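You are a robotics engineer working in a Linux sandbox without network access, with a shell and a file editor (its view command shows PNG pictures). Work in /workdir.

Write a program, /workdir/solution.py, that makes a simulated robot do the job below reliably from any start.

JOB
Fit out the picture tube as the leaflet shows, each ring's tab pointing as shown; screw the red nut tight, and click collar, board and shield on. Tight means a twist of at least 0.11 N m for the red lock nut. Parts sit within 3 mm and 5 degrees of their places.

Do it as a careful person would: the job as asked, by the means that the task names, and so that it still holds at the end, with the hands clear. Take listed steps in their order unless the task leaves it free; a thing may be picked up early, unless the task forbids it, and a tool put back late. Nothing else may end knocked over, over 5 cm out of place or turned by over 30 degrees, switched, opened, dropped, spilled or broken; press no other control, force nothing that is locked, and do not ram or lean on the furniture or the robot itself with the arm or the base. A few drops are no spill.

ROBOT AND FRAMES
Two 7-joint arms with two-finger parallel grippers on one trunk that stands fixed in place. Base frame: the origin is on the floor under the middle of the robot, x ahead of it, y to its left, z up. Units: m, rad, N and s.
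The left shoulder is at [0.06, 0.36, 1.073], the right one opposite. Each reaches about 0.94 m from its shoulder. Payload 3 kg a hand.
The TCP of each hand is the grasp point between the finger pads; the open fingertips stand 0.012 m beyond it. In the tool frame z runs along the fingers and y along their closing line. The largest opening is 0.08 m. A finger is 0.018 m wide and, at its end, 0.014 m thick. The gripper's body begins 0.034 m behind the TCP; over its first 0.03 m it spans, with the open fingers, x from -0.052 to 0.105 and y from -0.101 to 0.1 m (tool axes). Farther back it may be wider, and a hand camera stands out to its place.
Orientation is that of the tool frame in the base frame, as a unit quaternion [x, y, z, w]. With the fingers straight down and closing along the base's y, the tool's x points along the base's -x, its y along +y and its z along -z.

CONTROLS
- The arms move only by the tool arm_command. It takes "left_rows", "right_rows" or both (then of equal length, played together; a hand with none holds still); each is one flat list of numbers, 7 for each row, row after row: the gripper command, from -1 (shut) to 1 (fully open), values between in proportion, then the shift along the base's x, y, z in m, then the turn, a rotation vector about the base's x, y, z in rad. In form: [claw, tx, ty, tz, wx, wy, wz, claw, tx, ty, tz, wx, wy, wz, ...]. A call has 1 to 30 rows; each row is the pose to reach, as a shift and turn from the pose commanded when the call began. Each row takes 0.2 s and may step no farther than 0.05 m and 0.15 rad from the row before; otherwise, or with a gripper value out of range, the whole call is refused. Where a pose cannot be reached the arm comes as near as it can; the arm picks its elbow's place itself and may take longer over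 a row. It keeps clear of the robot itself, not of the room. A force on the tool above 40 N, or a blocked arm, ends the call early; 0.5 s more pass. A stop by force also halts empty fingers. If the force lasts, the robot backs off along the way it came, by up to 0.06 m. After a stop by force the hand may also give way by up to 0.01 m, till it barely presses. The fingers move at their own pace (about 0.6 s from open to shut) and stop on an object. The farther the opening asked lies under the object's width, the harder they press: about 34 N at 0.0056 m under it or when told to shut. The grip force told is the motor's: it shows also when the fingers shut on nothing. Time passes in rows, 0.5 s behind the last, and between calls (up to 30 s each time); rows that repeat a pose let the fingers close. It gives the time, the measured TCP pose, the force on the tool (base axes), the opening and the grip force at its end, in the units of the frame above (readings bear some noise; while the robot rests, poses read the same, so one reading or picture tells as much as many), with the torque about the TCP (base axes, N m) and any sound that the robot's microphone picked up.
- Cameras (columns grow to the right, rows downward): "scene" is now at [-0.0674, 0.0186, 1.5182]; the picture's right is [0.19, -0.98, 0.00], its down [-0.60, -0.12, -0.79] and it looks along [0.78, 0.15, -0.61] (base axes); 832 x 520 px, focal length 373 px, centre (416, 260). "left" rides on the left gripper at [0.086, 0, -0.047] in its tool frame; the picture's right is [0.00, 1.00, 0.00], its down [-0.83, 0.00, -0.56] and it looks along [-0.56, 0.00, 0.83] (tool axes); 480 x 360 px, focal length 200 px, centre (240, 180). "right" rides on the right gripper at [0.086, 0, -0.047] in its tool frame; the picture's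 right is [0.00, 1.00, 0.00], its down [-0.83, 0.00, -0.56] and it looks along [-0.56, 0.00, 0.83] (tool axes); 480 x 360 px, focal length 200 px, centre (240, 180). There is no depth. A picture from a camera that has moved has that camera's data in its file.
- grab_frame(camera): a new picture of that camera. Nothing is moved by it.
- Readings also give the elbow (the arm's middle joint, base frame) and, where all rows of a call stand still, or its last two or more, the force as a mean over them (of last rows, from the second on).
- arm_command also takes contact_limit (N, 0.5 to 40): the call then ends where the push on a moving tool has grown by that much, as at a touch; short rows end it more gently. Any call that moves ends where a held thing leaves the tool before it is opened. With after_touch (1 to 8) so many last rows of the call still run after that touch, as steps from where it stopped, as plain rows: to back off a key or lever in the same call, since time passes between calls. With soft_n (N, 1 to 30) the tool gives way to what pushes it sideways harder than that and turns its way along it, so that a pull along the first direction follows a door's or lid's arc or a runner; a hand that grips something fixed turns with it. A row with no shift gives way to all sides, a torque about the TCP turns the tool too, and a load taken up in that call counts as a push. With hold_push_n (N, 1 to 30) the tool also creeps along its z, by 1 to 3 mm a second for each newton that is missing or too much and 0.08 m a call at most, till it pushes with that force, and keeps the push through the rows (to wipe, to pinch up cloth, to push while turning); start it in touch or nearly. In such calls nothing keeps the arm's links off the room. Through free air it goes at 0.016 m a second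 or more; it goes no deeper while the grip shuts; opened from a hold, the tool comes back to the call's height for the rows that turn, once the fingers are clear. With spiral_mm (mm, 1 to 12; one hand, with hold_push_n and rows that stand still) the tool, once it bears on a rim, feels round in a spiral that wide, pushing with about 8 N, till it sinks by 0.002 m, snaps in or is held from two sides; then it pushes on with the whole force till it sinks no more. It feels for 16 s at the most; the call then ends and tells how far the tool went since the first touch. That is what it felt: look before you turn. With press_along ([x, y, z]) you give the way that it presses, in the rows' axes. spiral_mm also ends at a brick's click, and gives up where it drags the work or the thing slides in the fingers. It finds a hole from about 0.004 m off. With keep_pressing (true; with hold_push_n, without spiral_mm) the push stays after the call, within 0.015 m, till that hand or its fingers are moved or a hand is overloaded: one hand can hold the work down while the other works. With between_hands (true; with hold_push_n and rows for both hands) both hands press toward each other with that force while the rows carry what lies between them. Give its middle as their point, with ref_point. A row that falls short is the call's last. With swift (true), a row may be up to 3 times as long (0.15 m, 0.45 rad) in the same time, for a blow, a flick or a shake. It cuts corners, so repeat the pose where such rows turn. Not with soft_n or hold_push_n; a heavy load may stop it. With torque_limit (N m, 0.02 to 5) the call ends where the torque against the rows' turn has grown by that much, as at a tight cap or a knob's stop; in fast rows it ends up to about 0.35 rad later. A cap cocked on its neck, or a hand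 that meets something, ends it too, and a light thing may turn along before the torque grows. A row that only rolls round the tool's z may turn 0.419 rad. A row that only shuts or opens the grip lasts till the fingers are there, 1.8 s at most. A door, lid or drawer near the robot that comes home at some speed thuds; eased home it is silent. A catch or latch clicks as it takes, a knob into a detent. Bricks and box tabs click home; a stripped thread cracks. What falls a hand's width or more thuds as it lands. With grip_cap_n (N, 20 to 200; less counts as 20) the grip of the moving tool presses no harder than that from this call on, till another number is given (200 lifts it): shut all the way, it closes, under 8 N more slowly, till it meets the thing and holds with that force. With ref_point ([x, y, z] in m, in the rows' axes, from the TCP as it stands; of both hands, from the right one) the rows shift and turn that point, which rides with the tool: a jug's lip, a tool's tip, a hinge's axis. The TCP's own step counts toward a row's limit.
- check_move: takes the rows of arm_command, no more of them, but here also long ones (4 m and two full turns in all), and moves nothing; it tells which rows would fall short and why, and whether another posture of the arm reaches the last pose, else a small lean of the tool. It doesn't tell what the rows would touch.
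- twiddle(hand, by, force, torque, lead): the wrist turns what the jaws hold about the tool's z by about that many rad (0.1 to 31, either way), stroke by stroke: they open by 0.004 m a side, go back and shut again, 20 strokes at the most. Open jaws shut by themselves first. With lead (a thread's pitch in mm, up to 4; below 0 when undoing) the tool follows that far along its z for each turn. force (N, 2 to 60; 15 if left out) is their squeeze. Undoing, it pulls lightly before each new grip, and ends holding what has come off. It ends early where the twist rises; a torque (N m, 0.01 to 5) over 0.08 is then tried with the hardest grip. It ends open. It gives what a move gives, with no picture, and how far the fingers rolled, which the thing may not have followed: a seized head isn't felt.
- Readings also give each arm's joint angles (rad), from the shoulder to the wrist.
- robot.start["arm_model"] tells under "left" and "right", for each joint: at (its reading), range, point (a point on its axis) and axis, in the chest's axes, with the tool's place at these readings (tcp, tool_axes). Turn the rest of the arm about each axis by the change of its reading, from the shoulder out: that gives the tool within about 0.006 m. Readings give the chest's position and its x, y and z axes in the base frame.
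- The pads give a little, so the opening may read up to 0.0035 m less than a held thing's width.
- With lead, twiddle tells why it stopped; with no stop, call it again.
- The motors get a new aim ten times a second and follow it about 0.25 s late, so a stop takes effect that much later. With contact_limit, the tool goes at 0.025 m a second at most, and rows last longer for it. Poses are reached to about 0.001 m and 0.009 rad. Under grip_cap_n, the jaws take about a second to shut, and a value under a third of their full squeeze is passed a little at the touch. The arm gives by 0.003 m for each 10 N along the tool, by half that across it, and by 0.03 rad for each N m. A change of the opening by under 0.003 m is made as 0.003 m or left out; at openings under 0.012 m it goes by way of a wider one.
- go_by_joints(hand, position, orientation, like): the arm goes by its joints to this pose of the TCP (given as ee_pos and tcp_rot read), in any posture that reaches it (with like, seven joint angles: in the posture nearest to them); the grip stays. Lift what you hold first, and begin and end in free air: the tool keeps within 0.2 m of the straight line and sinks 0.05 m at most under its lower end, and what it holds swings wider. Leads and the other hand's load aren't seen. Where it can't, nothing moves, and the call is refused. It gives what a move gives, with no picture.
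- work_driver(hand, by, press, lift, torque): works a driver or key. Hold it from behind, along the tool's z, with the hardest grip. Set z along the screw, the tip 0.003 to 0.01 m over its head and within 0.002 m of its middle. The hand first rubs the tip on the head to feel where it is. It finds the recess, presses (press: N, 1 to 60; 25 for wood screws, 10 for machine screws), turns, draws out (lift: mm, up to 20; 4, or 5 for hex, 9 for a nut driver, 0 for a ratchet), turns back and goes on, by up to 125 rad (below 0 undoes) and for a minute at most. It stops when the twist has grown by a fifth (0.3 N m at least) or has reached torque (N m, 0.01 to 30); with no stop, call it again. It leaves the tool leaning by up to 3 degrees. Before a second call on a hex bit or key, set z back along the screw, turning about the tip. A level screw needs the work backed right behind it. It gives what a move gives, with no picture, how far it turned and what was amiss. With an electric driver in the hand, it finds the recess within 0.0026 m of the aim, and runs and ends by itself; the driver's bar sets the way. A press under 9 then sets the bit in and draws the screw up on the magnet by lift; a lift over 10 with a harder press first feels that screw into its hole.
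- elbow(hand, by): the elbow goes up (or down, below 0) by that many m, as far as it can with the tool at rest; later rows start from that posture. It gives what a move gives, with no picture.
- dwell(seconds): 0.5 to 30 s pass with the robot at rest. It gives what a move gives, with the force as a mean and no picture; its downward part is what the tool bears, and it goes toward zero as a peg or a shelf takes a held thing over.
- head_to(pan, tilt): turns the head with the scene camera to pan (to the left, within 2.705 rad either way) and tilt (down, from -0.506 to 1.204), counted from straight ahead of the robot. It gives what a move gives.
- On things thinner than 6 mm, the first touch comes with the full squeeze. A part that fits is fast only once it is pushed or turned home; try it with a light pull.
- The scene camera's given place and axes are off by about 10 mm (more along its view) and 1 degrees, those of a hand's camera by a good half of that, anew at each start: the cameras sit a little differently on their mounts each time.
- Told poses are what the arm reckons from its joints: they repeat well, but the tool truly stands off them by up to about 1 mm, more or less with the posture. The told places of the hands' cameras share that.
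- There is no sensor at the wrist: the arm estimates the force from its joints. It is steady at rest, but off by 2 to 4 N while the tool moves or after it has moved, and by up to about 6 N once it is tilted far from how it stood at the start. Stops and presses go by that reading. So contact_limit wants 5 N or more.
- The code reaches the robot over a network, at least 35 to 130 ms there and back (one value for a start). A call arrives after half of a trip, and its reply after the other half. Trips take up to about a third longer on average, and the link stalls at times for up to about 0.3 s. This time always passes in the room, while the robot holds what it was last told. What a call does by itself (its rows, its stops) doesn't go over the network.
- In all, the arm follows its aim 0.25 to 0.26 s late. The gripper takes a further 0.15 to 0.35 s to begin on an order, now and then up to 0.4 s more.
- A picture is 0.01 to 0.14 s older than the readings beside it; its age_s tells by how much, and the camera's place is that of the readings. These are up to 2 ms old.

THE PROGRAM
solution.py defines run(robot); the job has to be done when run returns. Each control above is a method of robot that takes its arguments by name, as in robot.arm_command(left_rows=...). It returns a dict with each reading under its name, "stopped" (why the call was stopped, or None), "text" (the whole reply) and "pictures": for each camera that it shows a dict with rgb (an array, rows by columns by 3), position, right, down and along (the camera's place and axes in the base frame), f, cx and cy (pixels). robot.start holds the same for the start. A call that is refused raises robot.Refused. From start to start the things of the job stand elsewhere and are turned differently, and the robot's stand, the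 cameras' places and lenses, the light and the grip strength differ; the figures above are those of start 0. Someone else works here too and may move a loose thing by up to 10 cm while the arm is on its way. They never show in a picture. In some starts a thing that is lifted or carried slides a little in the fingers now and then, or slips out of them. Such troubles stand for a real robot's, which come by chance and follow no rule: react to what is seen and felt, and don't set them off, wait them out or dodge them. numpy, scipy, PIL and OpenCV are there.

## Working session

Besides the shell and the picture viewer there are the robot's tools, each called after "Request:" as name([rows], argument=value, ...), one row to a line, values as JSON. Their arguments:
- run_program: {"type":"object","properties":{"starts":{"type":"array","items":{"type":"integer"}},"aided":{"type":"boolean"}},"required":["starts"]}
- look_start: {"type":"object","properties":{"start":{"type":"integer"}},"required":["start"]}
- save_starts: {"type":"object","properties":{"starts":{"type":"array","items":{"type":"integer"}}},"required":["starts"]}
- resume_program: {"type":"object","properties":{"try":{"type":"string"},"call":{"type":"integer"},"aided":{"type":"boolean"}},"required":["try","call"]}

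Start 0 reads:
time: 0.0
left_ee_pos: [0.5051, 0.2238, 1.2406]
left_tcp_rot: [0.0, 1.0, 0.0, 0.0]
left_contact_force: [0.0, 0.0, 0.0]
left_moment: [0.0, 0.0, 0.0]
left_finger_gap: 0.08
left_grip_force: 0.0
left_joint angles: [0.115, -0.297, 0.154, 1.953, 0.045, 1.484, 0.257]
left_elbow: [0.044, 0.3489, 1.3991]
right_ee_pos: [0.5842, -0.3419, 1.154]
right_tcp_rot: [0.0, 1.0, 0.0, 0.0]
right_contact_force: [0.0, 0.0, 0.0]
right_moment: [0.0, 0.0, 0.0]
right_finger_gap: 0.08
right_grip_force: 0.0
right_joint angles: [0.037, -0.115, -0.003, 1.988, 0.0, 1.269, 0.035]
right_elbow: [0.1051, -0.3589, 1.3958]
chest position: [0.0001, 0.0, 1.0732]
chest axes: [[1.0, 0.0, 0.0], [0.0, 1.0, 0.0], [0.0, 0.0, 1.0]]
head pan, tilt: [0.19, 0.661]
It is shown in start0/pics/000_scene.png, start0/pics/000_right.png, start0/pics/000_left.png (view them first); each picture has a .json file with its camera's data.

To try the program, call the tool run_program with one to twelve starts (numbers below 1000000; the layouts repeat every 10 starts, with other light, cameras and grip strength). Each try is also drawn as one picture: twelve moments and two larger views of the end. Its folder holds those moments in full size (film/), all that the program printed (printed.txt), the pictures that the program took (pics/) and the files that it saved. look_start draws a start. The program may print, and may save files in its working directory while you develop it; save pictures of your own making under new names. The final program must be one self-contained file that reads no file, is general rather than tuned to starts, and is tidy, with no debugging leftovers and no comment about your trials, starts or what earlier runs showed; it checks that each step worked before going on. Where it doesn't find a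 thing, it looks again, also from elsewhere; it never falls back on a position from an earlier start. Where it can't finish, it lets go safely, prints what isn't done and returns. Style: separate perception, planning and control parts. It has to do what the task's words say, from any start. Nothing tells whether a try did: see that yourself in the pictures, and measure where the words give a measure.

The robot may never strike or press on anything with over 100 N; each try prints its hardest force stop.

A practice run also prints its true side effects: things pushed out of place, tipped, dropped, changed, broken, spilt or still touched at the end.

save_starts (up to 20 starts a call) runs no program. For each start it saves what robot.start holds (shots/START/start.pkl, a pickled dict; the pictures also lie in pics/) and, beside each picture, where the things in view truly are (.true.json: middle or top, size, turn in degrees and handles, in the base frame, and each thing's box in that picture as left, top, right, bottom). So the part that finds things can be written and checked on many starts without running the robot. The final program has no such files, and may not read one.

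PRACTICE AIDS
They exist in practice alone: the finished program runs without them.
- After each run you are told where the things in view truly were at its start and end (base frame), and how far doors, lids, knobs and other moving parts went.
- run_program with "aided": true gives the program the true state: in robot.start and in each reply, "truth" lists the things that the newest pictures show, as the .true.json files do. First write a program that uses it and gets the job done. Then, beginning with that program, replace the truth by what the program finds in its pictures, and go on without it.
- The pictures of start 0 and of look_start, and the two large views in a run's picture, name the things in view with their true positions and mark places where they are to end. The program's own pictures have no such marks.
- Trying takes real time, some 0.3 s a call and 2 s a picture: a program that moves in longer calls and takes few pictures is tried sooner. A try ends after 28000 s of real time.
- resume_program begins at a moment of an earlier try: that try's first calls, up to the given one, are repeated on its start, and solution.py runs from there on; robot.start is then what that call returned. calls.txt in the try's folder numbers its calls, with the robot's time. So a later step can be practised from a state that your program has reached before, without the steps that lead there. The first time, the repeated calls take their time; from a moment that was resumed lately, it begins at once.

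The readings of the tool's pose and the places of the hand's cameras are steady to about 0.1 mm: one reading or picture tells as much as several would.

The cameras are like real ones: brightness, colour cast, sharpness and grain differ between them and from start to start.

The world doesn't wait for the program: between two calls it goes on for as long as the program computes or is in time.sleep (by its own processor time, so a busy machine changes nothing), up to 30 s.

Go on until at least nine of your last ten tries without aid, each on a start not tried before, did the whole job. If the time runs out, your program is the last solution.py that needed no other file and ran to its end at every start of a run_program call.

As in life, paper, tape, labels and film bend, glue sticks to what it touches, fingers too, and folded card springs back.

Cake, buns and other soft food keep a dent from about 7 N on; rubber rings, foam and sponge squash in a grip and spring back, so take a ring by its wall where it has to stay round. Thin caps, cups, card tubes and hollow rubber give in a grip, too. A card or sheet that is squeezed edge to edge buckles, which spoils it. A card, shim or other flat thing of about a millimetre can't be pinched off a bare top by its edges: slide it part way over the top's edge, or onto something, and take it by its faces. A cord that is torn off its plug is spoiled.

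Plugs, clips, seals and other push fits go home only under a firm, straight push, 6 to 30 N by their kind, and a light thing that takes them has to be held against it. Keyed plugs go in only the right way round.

```bash
cd /workdir; ls -laR . | head -50; cat start0/pics/*.json; nproc; free -g; python3 -c "import sys,numpy,scipy,cv2;print(sys.version,numpy.__version__,scipy.__version__,cv2.__version__)"
```

```text
.:
total 16
drwxr-xr-x  4 agent agent 4096 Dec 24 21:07 .
drwxr-xr-x 22 root  root  4096 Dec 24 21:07 ..
drwxr-xr-x  2 agent agent 4096 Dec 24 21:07 pics
drwxr-xr-x  3 agent agent 4096 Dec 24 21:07 start0

./pics:
total 8
drwxr-xr-x 2 agent agent 4096 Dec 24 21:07 .
drwxr-xr-x 4 agent agent 4096 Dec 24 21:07 ..

./start0:
total 12
drwxr-xr-x 3 agent agent 4096 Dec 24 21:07 .
drwxr-xr-x 4 agent agent 4096 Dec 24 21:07 ..
drwxr-xr-x 2 agent agent 4096 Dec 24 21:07 pics

./start0/pics:
total 1192
drwxr-xr-x 2 agent agent   4096 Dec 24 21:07 .
drwxr-xr-x 3 agent agent   4096 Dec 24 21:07 ..
-rw-r--r-- 1 agent agent    194 Jan  1  1970 000_left.json
-rw-r--r-- 1 agent agent 282049 Jan  1  1970 000_left.png
-rw-r--r-- 1 agent agent    192 Jan  1  1970 000_right.json
-rw-r--r-- 1 agent agent 265797 Jan  1  1970 000_right.png
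-rw-r--r-- 1 agent agent    197 Jan  1  1970 000_scene.json
-rw-r--r-- 1 agent agent 649166 Jan  1  1970 000_scene.png
{"position": [0.4195, 0.2243, 1.2888], "right": [-0.0008, 1.0, 0.0007], "down": [0.8267, 0.0004, 0.5626], "along": [0.5626, 0.001, -0.8267], "f": 200.1, "cx": 240.0, "cy": 180.0, "age_s": 0.037}{"position": [0.4977, -0.3422, 1.201], "right": [-0.0006, 1.0, 0.001], "down": [0.8269, -0.0, 0.5624], "along": [0.5624, 0.0012, -0.8269], "f": 200.1, "cx": 240.0, "cy": 180.0, "age_s": 0.032}{"position": [-0.0674, 0.0186, 1.5182], "right": [0.1887, -0.982, 0.0], "down": [-0.6027, -0.1158, -0.7895], "along": [0.7753, 0.149, -0.6137], "f": 373.3, "cx": 416.0, "cy": 260.0, "age_s": 0.021}2
               total        used        free      shared  buff/cache   available
Mem:               3           0           3           0           0           3
Swap:              0           0           0
3.13.15 (main, Aug  5 2026, 12:25:43) [GCC 15.3.0] 2.3.5 1.16.1 4.12.0
```

View /workdir/start0/pics/000_scene.png

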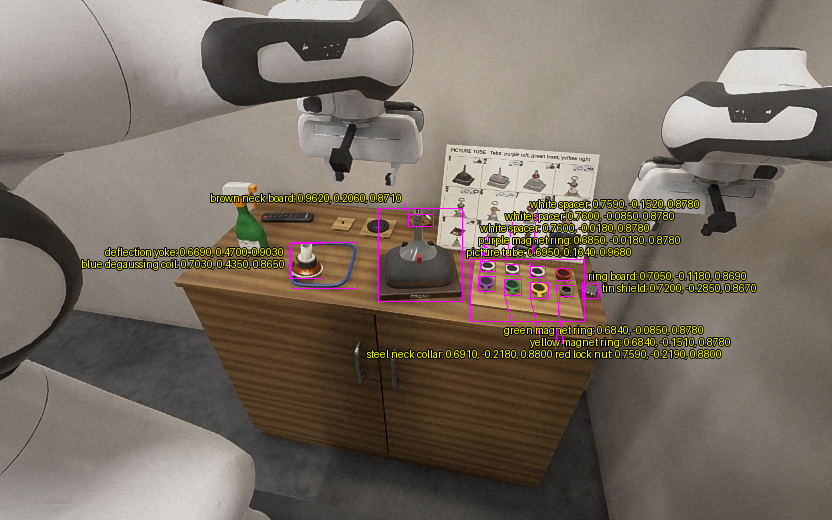

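View /workdir/start0/pics/000_right.png

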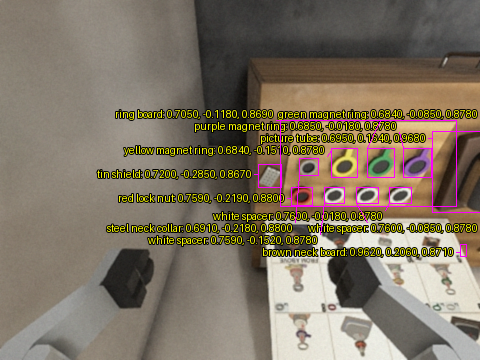

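View /workdir/start0/pics/000_left.png

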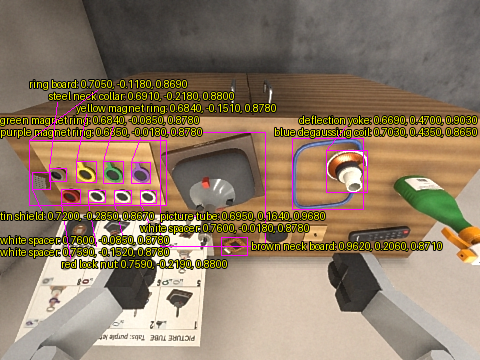

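Request:
save_starts(starts=[0,1,2,3,4,5,6,7,8,9,10,11,12,13,14,15,16,17,18,19])

```text
shots/0: start.pkl, pics/000_scene.true.json, pics/000_right.true.json, pics/000_left.true.json
shots/1: start.pkl, pics/000_scene.true.json, pics/000_right.true.json, pics/000_left.true.json
shots/2: start.pkl, pics/000_scene.true.json, pics/000_right.true.json, pics/000_left.true.json
shots/3: start.pkl, pics/000_scene.true.json, pics/000_right.true.json, pics/000_left.true.json
shots/4: start.pkl, pics/000_scene.true.json, pics/000_right.true.json, pics/000_left.true.json
shots/5: start.pkl, pics/000_scene.true.json, pics/000_right.true.json, pics/000_left.true.json
shots/6: start.pkl, pics/000_scene.true.json, pics/000_right.true.json, pics/000_left.true.json
shots/7: start.pkl, pics/000_scene.true.json, pics/000_right.true.json, pics/000_left.true.json
shots/8: start.pkl, pics/000_scene.true.json, pics/000_right.true.json, pics/000_left.true.json
shots/9: start.pkl, pics/000_scene.true.json, pics/000_right.true.json, pics/000_left.true.json
shots/10: start.pkl, pics/000_scene.true.json, pics/000_right.true.json, pics/000_left.true.json
shots/11: start.pkl, pics/000_scene.true.json, pics/000_right.true.json, pics/000_left.true.json
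shots/12: start.pkl, pics/000_scene.true.json, pics/000_right.true.json, pics/000_left.true.json
shots/13: start.pkl, pics/000_scene.true.json, pics/000_right.true.json, pics/000_left.true.json
shots/14: start.pkl, pics/000_scene.true.json, pics/000_right.true.json, pics/000_left.true.json
shots/15: start.pkl, pics/000_scene.true.json, pics/000_right.true.json, pics/000_left.true.json
shots/16: start.pkl, pics/000_scene.true.json, pics/000_right.true.json, pics/000_left.true.json
shots/17: start.pkl, pics/000_scene.true.json, pics/000_right.true.json, pics/000_left.true.json
shots/18: start.pkl, pics/000_scene.true.json, pics/000_right.true.json, pics/000_left.true.json
shots/19: start.pkl, pics/000_scene.true.json, pics/000_right.true.json, pics/000_left.true.json
```

```bash
cd /workdir; ls -R shots/0; cat shots/0/pics/000_scene.true.json; echo; python3 -c "
import pickle
d=pickle.load(open('shots/0/start.pkl','rb'))
for k,v in d.items():
    if k=='pictures':
        for c,p in v.items(): print(c,{a:(b.shape if a=='rgb' else b) for a,b in p.items()})
    else: print(k,':',v)
"
```

```text
shots/0:
pics
start.pkl

shots/0/pics:
000_left.json
000_left.png
000_left.true.json
000_right.json
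000_right.png
000_right.true.json
000_scene.json
000_scene.png
000_scene.true.json
{"time_s": 0.0, "things": [{"name": "picture tube", "centre": [0.695, 0.164, 0.968], "size": [0.212, 0.172, 0.216], "yaw": -76.0, "tilt": 0, "foot_top_z": [0.86, 1.076], "box": [378, 208, 462, 301]}, {"name": "blue degaussing coil", "centre": [0.703, 0.435, 0.865], "size": [0.206, 0.165, 0.014], "yaw": 9.0, "tilt": 0, "foot_top_z": [0.858, 0.872], "box": [291, 242, 357, 288]}, {"name": "deflection yoke", "centre": [0.669, 0.47, 0.903], "size": [0.085, 0.086, 0.082], "yaw": -132.0, "tilt": 11, "foot_top_z": [0.853, 0.952], "box": [290, 243, 323, 278]}, {"name": "purple magnet ring", "centre": [0.685, -0.018, 0.878], "size": [0.042, 0.057, 0.004], "yaw": -90.0, "tilt": 0, "foot_top_z": [0.876, 0.88], "box": [478, 276, 495, 291]}, {"name": "white spacer", "centre": [0.76, -0.018, 0.878], "size": [0.038, 0.038, 0.004], "yaw": -90.0, "tilt": 0, "foot_top_z": [0.876, 0.88], "box": [480, 261, 495, 271]}, {"name": "green magnet ring", "centre": [0.684, -0.085, 0.878], "size": [0.042, 0.057, 0.004], "yaw": -90.0, "tilt": 0, "foot_top_z": [0.876, 0.88], "box": [504, 279, 521, 295]}, {"name": "white spacer", "centre": [0.76, -0.085, 0.878], "size": [0.038, 0.038, 0.004], "yaw": -90.0, "tilt": 0, "foot_top_z": [0.876, 0.88], "box": [505, 264, 519, 274]}, {"name": "yellow magnet ring", "centre": [0.684, -0.151, 0.878], "size": [0.042, 0.057, 0.004], "yaw": -90.0, "tilt": 0, "foot_top_z": [0.876, 0.88], "box": [530, 282, 548, 298]}, {"name": "white spacer", "centre": [0.759, -0.152, 0.878], "size": [0.038, 0.038, 0.004], "yaw": -90.0, "tilt": 0, "foot_top_z": [0.876, 0.88], "box": [530, 266, 545, 277]}, {"name": "red lock nut", "centre": [0.759, -0.219, 0.88], "size": [0.039, 0.039, 0.009], "yaw": 0.0,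 "tilt": 0, "foot_top_z": [0.876, 0.885], "box": [555, 268, 571, 280]}, {"name": "steel neck collar", "centre": [0.691, -0.218, 0.88], "size": [0.031, 0.031, 0.009], "yaw": 0.0, "tilt": 0, "foot_top_z": [0.876, 0.885], "box": [559, 285, 573, 296]}, {"name": "brown neck board", "centre": [0.962, 0.206, 0.871], "size": [0.056, 0.066, 0.023], "yaw": 37.0, "tilt": 0, "foot_top_z": [0.86, 0.883], "box": [408, 214, 433, 226]}, {"name": "tin shield", "centre": [0.72, -0.285, 0.867], "size": [0.038, 0.028, 0.014], "yaw": 156.0, "tilt": 0, "foot_top_z": [0.86, 0.873], "box": [582, 283, 598, 298]}, {"name": "ring board", "centre": [0.705, -0.118, 0.869], "size": [0.27, 0.185, 0.019], "yaw": -90.0, "tilt": 0, "foot_top_z": [0.86, 0.878], "box": [470, 259, 584, 321]}]}
stopped : None
text : time: 0.0
left_ee_pos: [0.5051, 0.2238, 1.2406]
left_tcp_rot: [0.0, 1.0, 0.0, 0.0]
left_contact_force: [0.0, 0.0, 0.0]
left_moment: [0.0, 0.0, 0.0]
left_finger_gap: 0.08
left_grip_force: 0.0
left_joint angles: [0.115, -0.297, 0.154, 1.953, 0.045, 1.484, 0.257]
left_elbow: [0.044, 0.3489, 1.3991]
right_ee_pos: [0.5842, -0.3419, 1.154]
right_tcp_rot: [0.0, 1.0, 0.0, 0.0]
right_contact_force: [0.0, 0.0, 0.0]
right_moment: [0.0, 0.0, 0.0]
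right_finger_gap: 0.08
right_grip_force: 0.0
right_joint angles: [0.037, -0.115, -0.003, 1.988, 0.0, 1.269, 0.035]
right_elbow: [0.1051, -0.3589, 1.3958]
chest position: [0.0001, 0.0, 1.0732]
chest axes: [[1.0, 0.0, 0.0], [0.0, 1.0, 0.0], [0.0, 0.0, 1.0]]
head pan, tilt: [0.19, 0.661]
time : 0.0
left_ee_pos : [0.5051, 0.2238, 1.2406]
left_tcp_rot : [0.0, 1.0, 0.0, 0.0]
left_contact_force : [0.0, 0.0, 0.0]
left_moment : [0.0, 0.0, 0.0]
left_finger_gap : 0.08
left_grip_force : 0.0
left_joint angles : [0.115, -0.297, 0.154, 1.953, 0.045, 1.484, 0.257]
left_elbow : [0.044, 0.3489, 1.3991]
right_ee_pos : [0.5842, -0.3419, 1.154]
right_tcp_rot : [0.0, 1.0, 0.0, 0.0]
right_contact_force : [0.0, 0.0, 0.0]
right_moment : [0.0, 0.0, 0.0]
right_finger_gap : 0.08
right_grip_force : 0.0
right_joint angles : [0.037, -0.115, -0.003, 1.988, 0.0, 1.269, 0.035]
right_elbow : [0.1051, -0.3589, 1.3958]
chest position : [0.0001, 0.0, 1.0732]
chest axes : [[1.0, 0.0, 0.0], [0.0, 1.0, 0.0], [0.0, 0.0, 1.0]]
head pan, tilt : [0.19, 0.661]
scene {'position': array([-0.0674,  0.0186,  1.5182]), 'right': array([ 0.1887, -0.982 ,  0.    ]), 'down': array([-0.6027, -0.1158, -0.7895]), 'along': array([ 0.7753,  0.149 , -0.6137]), 'f': 373.3, 'cx': 416.0, 'cy': 260.0, 'age_s': 0.021, 'rgb': (520, 832, 3)}
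right {'position': array([ 0.4977, -0.3422,  1.201 ]), 'right': array([-6.e-04,  1.e+00,  1.e-03]), 'down': array([ 0.8269, -0.    ,  0.5624]), 'along': array([ 0.5624,  0.0012, -0.8269]), 'f': 200.1, 'cx': 240.0, 'cy': 180.0, 'age_s': 0.032, 'rgb': (360, 480, 3)}
left {'position': array([0.4195, 0.2243, 1.2888]), 'right': array([-8.e-04,  1.e+00,  7.e-04]), 'down': array([8.267e-01, 4.000e-04, 5.626e-01]), 'along': array([ 0.5626,  0.001 , -0.8267]), 'f': 200.1, 'cx': 240.0, 'cy': 180.0, 'age_s': 0.037, 'rgb': (360, 480, 3)}
arm_model : {'left': {'at': [0.11467, -0.29723, 0.15341, 1.95233, 0.04468, 1.48301, 0.25726], 'range': [[-2.86234, 2.86234], [-1.72788, 1.72788], [-2.86234, 2.86234], [0.10472, 3.03687], [-2.86234, 2.86234], [-0.57596, 3.12414], [-3.64774, 2.07694]], 'point': [[0.06, 0.36, 0.0], [0.06, 0.36, 0.0], [-0.0319, 0.3706, 0.3021], [0.0441, 0.3491, 0.326], [0.42, 0.2463, 0.3745], [0.42, 0.2463, 0.3745], [0.5051, 0.2239, 0.2676]], 'axis': [[0.0, 0.0, -1.0], [0.1145, 0.9934, 0.0], [0.291, -0.0335, -0.9562], [0.2583, 0.965, 0.0448], [-0.9633, 0.2538, 0.0874], [0.2548, 0.967, 0.0002], [-0.0002, -0.0002, 1.0]], 'slides': [False, False, False, False, False, False, False], 'tcp': [0.5051, 0.2239, 0.1676], 'tool_axes': [[-1.0, 0.0003, -0.0002], [0.0003, 1.0, 0.0002], [0.0002, 0.0002, -1.0]]}, 'right': {'at': [0.03752, -0.11589, -0.00279, 1.98845, 0.0, 1.26938, 0.03526], 'range': [[-2.86234, 2.86234], [-1.72788, 1.72788], [-2.86234, 2.86234], [0.10472, 3.03687], [-2.86234, 2.86234], [-0.57596, 3.12414], [-3.64774, 2.07694]], 'point': [[0.06, -0.36, 0.0], [0.06, -0.36, 0.0], [0.0235, -0.3614, 0.3139], [0.1054, -0.3585, 0.3234], [0.4963, -0.3449, 0.2881], [0.4963, -0.3449, 0.2881], [0.5842, -0.3418, 0.1811]], 'axis': [[0.0, 0.0, 1.0], [-0.0375, 0.9993, 0.0], [-0.1156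, -0.0043, 0.9933], [-0.0347, 0.9994, 0.0003], [0.9543, 0.0333, -0.2971], [-0.0347, 0.9994, 0.0004], [-0.0002, 0.0004, -1.0]], 'slides': [False, False, False, False, False, False, False], 'tcp': [0.5842, -0.3418, 0.0811], 'tool_axes': [[-1.0, 0.0006, 0.0002], [0.0006, 1.0, 0.0004], [-0.0002, 0.0004, -1.0]]}}
```

View /workdir/shots/0/pics/000_scene.png

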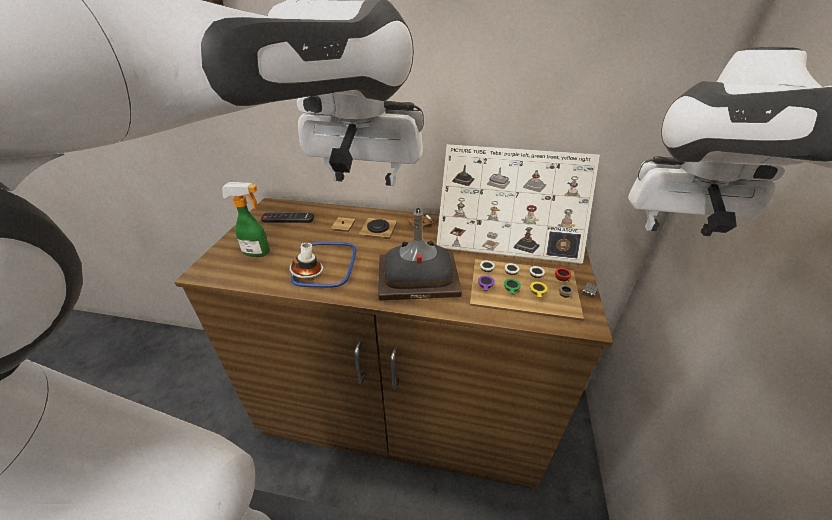

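```bash
cd /workdir; mkdir -p v; cat > tools.py <<'E'
import pickle, json, numpy as np, cv2
from PIL import Image
def load(s):
    return pickle.load(open(f'/workdir/shots/{s}/start.pkl','rb'))
def truth(s):
    out=[]
    seen=set()
    for c in ('scene','left','right'):
        for t in json.load(open(f'/workdir/shots/{s}/pics/000_{c}.true.json'))['things']:
            k=(t['name'],tuple(t['centre']))
            if k not in seen:
                seen.add(k); out.append(t)
    return out
def grid(ims,nc):
    h=max(i.shape[0] for i in ims); w=max(i.shape[1] for i in ims)
    nr=(len(ims)+nc-1)//nc
    G=np.zeros((nr*h,nc*w,3),np.uint8)
    for k,i in enumerate(ims):
        if i.ndim==2: i=np.dstack([i]*3)
        G[(k//nc)*h:(k//nc)*h+i.shape[0],(k%nc)*w:(k%nc)*w+i.shape[1]]=i
    return G
def save(n,im): Image.fromarray(np.asarray(im).astype(np.uint8)).save(f'/workdir/v/{n}.png')
def up(im,k): return cv2.resize(im,None,fx=k,fy=k,interpolation=cv2.INTER_CUBIC)
E
python3 -c "
from tools import *
save('a',grid([load(s)['pictures']['scene']['rgb'] for s in range(1,7)],2))
save('b',grid([load(s)['pictures']['scene']['rgb'] for s in range(7,13)],2))
for s in range(12):
    d=load(s)
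    print('---',s,d['left_ee_pos'],d['right_ee_pos'],d['head pan, tilt'],d['chest position'])
    for t in truth(s): print('  ',t['name'],t['centre'],t['size'],t['yaw'],t['tilt'],t['foot_top_z'])
"
```

```text
--- 0 [0.5051, 0.2238, 1.2406] [0.5842, -0.3419, 1.154] [0.19, 0.661] [0.0001, 0.0, 1.0732]
   picture tube [0.695, 0.164, 0.968] [0.212, 0.172, 0.216] -76.0 0 [0.86, 1.076]
   blue degaussing coil [0.703, 0.435, 0.865] [0.206, 0.165, 0.014] 9.0 0 [0.858, 0.872]
   deflection yoke [0.669, 0.47, 0.903] [0.085, 0.086, 0.082] -132.0 11 [0.853, 0.952]
   purple magnet ring [0.685, -0.018, 0.878] [0.042, 0.057, 0.004] -90.0 0 [0.876, 0.88]
   white spacer [0.76, -0.018, 0.878] [0.038, 0.038, 0.004] -90.0 0 [0.876, 0.88]
   green magnet ring [0.684, -0.085, 0.878] [0.042, 0.057, 0.004] -90.0 0 [0.876, 0.88]
   white spacer [0.76, -0.085, 0.878] [0.038, 0.038, 0.004] -90.0 0 [0.876, 0.88]
   yellow magnet ring [0.684, -0.151, 0.878] [0.042, 0.057, 0.004] -90.0 0 [0.876, 0.88]
   white spacer [0.759, -0.152, 0.878] [0.038, 0.038, 0.004] -90.0 0 [0.876, 0.88]
   red lock nut [0.759, -0.219, 0.88] [0.039, 0.039, 0.009] 0.0 0 [0.876, 0.885]
   steel neck collar [0.691, -0.218, 0.88] [0.031, 0.031, 0.009] 0.0 0 [0.876, 0.885]
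   brown neck board [0.962, 0.206, 0.871] [0.056, 0.066, 0.023] 37.0 0 [0.86, 0.883]
   tin shield [0.72, -0.285, 0.867] [0.038, 0.028, 0.014] 156.0 0 [0.86, 0.873]
   ring board [0.705, -0.118, 0.869] [0.27, 0.185, 0.019] -90.0 0 [0.86, 0.878]
--- 1 [0.5493, 0.213, 1.1384] [0.6041, -0.2589, 1.14] [0.11, 0.634] [0.0001, -0.0001, 1.073]
   picture tube [0.728, 0.195, 0.968] [0.212, 0.172, 0.216] -94.0 0 [0.86, 1.076]
   blue degaussing coil [0.674, 0.44, 0.865] [0.206, 0.165, 0.014] 84.0 0 [0.858, 0.872]
   deflection yoke [0.704, 0.483, 0.898] [0.085, 0.086, 0.082] -58.0 4 [0.854, 0.942]
   purple magnet ring [0.672, 0.016, 0.878] [0.042, 0.057, 0.004] -86.0 0 [0.876, 0.88]
   white spacer [0.747, 0.021, 0.878] [0.038, 0.038, 0.004] -86.0 0 [0.876, 0.88]
   green magnet ring [0.677, -0.051, 0.878] [0.042, 0.057, 0.004] -86.0 0 [0.876, 0.88]
   white spacer [0.752, -0.045, 0.878] [0.038, 0.038, 0.004] -86.0 0 [0.876, 0.88]
   yellow magnet ring [0.681, -0.117, 0.878] [0.042, 0.057, 0.004] -86.0 0 [0.876, 0.88]
   white spacer [0.756, -0.112, 0.878] [0.038, 0.038, 0.004] -86.0 0 [0.876, 0.88]
   red lock nut [0.761, -0.179, 0.88] [0.039, 0.039, 0.009] 4.0 0 [0.876, 0.885]
   steel neck collar [0.693, -0.183, 0.88] [0.031, 0.031, 0.009] 4.0 0 [0.876, 0.885]
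   brown neck board [0.827, 0.472, 0.871] [0.056, 0.066, 0.023] 143.0 0 [0.86, 0.883]
   tin shield [0.588, -0.262, 0.867] [0.038, 0.028, 0.014] -68.0 0 [0.86, 0.873]
   ring board [0.699, -0.082, 0.869] [0.27, 0.185, 0.019] -86.0 0 [0.86, 0.878]
   leaflet [0.936, -0.075, 0.993] [0.42, 0.193, 0.265] -90.0 0 [0.86, 1.125]
--- 2 [0.5461, 0.2302, 1.2112] [0.6165, -0.2619, 1.2178] [0.145, 0.627] [-0.0001, -0.0002, 1.0728]
   picture tube [0.729, 0.155, 0.968] [0.212, 0.172, 0.216] -86.0 0 [0.86, 1.076]
   blue degaussing coil [0.71, 0.397, 0.865] [0.206, 0.165, 0.014] -22.0 0 [0.858, 0.872]
   deflection yoke [0.636, 0.464, 0.905] [0.085, 0.086, 0.082] -71.0 6 [0.857, 0.952]
   purple magnet ring [0.707, -0.04, 0.878] [0.042, 0.057, 0.004] -100.0 0 [0.876, 0.88]
   white spacer [0.782, -0.052, 0.878] [0.038, 0.038, 0.004] -100.0 0 [0.876, 0.88]
   green magnet ring [0.696, -0.105, 0.878] [0.042, 0.057, 0.004] -100.0 0 [0.876, 0.88]
   white spacer [0.77, -0.118, 0.878] [0.038, 0.038, 0.004] -100.0 0 [0.876, 0.88]
   yellow magnet ring [0.685, -0.171, 0.878] [0.042, 0.057, 0.004] -100.0 0 [0.876, 0.88]
   white spacer [0.759, -0.184, 0.878] [0.038, 0.038, 0.004] -100.0 0 [0.876, 0.88]
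   red lock nut [0.748, -0.25, 0.88] [0.039, 0.039, 0.009] -10.0 0 [0.876, 0.885]
   steel neck collar [0.681, -0.238, 0.88] [0.031, 0.031, 0.009] -10.0 0 [0.876, 0.885]
   brown neck board [0.893, 0.208, 0.871] [0.056, 0.066, 0.023] -165.0 0 [0.86, 0.883]
   tin shield [0.595, 0.114, 0.867] [0.038, 0.028, 0.014] 161.0 0 [0.86, 0.873]
   ring board [0.711, -0.142, 0.869] [0.27, 0.185, 0.019] -100.0 0 [0.86, 0.878]
--- 3 [0.5249, 0.0867, 1.2142] [0.5126, -0.2992, 1.2171] [0.042, 0.627] [-0.0001, -0.0, 1.0728]
   picture tube [0.705, 0.044, 0.968] [0.212, 0.172, 0.216] -85.0 0 [0.86, 1.076]
   blue degaussing coil [0.786, 0.298, 0.865] [0.206, 0.165, 0.014] 91.0 0 [0.858, 0.872]
   deflection yoke [0.94, 0.112, 0.902] [0.085, 0.086, 0.082] 136.0 10 [0.854, 0.95]
   purple magnet ring [0.725, -0.12, 0.878] [0.042, 0.057, 0.004] -90.0 0 [0.876, 0.88]
   white spacer [0.8, -0.12, 0.878] [0.038, 0.038, 0.004] -90.0 0 [0.876, 0.88]
   green magnet ring [0.725, -0.187, 0.878] [0.042, 0.057, 0.004] -90.0 0 [0.876, 0.88]
   white spacer [0.8, -0.187, 0.878] [0.038, 0.038, 0.004] -90.0 0 [0.876, 0.88]
   yellow magnet ring [0.725, -0.253, 0.878] [0.042, 0.057, 0.004] -90.0 0 [0.876, 0.88]
   white spacer [0.8, -0.253, 0.878] [0.038, 0.038, 0.004] -90.0 0 [0.876, 0.88]
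   red lock nut [0.8, -0.32, 0.88] [0.039, 0.039, 0.009] 0.0 0 [0.876, 0.885]
   steel neck collar [0.732, -0.32, 0.88] [0.031, 0.031, 0.009] 0.0 0 [0.876, 0.885]
   brown neck board [0.946, 0.4, 0.875] [0.056, 0.066, 0.023] 87.0 21 [0.853, 0.898]
   tin shield [0.739, -0.389, 0.867] [0.038, 0.028, 0.014] 86.0 0 [0.86, 0.873]
   ring board [0.745, -0.22, 0.869] [0.27, 0.185, 0.019] -90.0 0 [0.86, 0.878]
--- 4 [0.6433, 0.2507, 1.153] [0.4635, -0.2205, 1.144] [0.164, 0.635] [0.0001, -0.0001, 1.0728]
   picture tube [0.671, 0.167, 0.968] [0.212, 0.172, 0.216] 105.0 0 [0.86, 1.076]
   blue degaussing coil [0.698, 0.436, 0.865] [0.206, 0.165, 0.014] 12.0 0 [0.858, 0.872]
   deflection yoke [0.634, 0.42, 0.903] [0.085, 0.086, 0.082] 89.0 3 [0.86, 0.947]
   purple magnet ring [0.685, -0.033, 0.878] [0.042, 0.057, 0.004] -85.0 0 [0.876, 0.88]
   white spacer [0.76, -0.026, 0.878] [0.038, 0.038, 0.004] -85.0 0 [0.876, 0.88]
   green magnet ring [0.691, -0.099, 0.878] [0.042, 0.057, 0.004] -85.0 0 [0.876, 0.88]
   white spacer [0.766, -0.092, 0.878] [0.038, 0.038, 0.004] -85.0 0 [0.876, 0.88]
   yellow magnet ring [0.697, -0.165, 0.878] [0.042, 0.057, 0.004] -85.0 0 [0.876, 0.88]
   white spacer [0.772, -0.158, 0.878] [0.038, 0.038, 0.004] -85.0 0 [0.876, 0.88]
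   red lock nut [0.778, -0.225, 0.88] [0.039, 0.039, 0.009] 5.0 0 [0.876, 0.885]
   steel neck collar [0.711, -0.231, 0.88] [0.031, 0.031, 0.009] 5.0 0 [0.876, 0.885]
   brown neck board [0.931, 0.191, 0.871] [0.056, 0.066, 0.023] 169.0 0 [0.86, 0.883]
   tin shield [0.621, -0.053, 0.875] [0.038, 0.028, 0.014] 171.0 0 [0.868, 0.881]
   ring board [0.714, -0.13, 0.869] [0.27, 0.185, 0.019] -85.0 0 [0.86, 0.878]Traceback (most recent call last):
  File "<string>", line 8, in <module>
    for t in truth(s): print('  ',t['name'],t['centre'],t['size'],t['yaw'],t['tilt'],t['foot_top_z'])
                                                        ~^^^^^^^^
KeyError: 'size'
```

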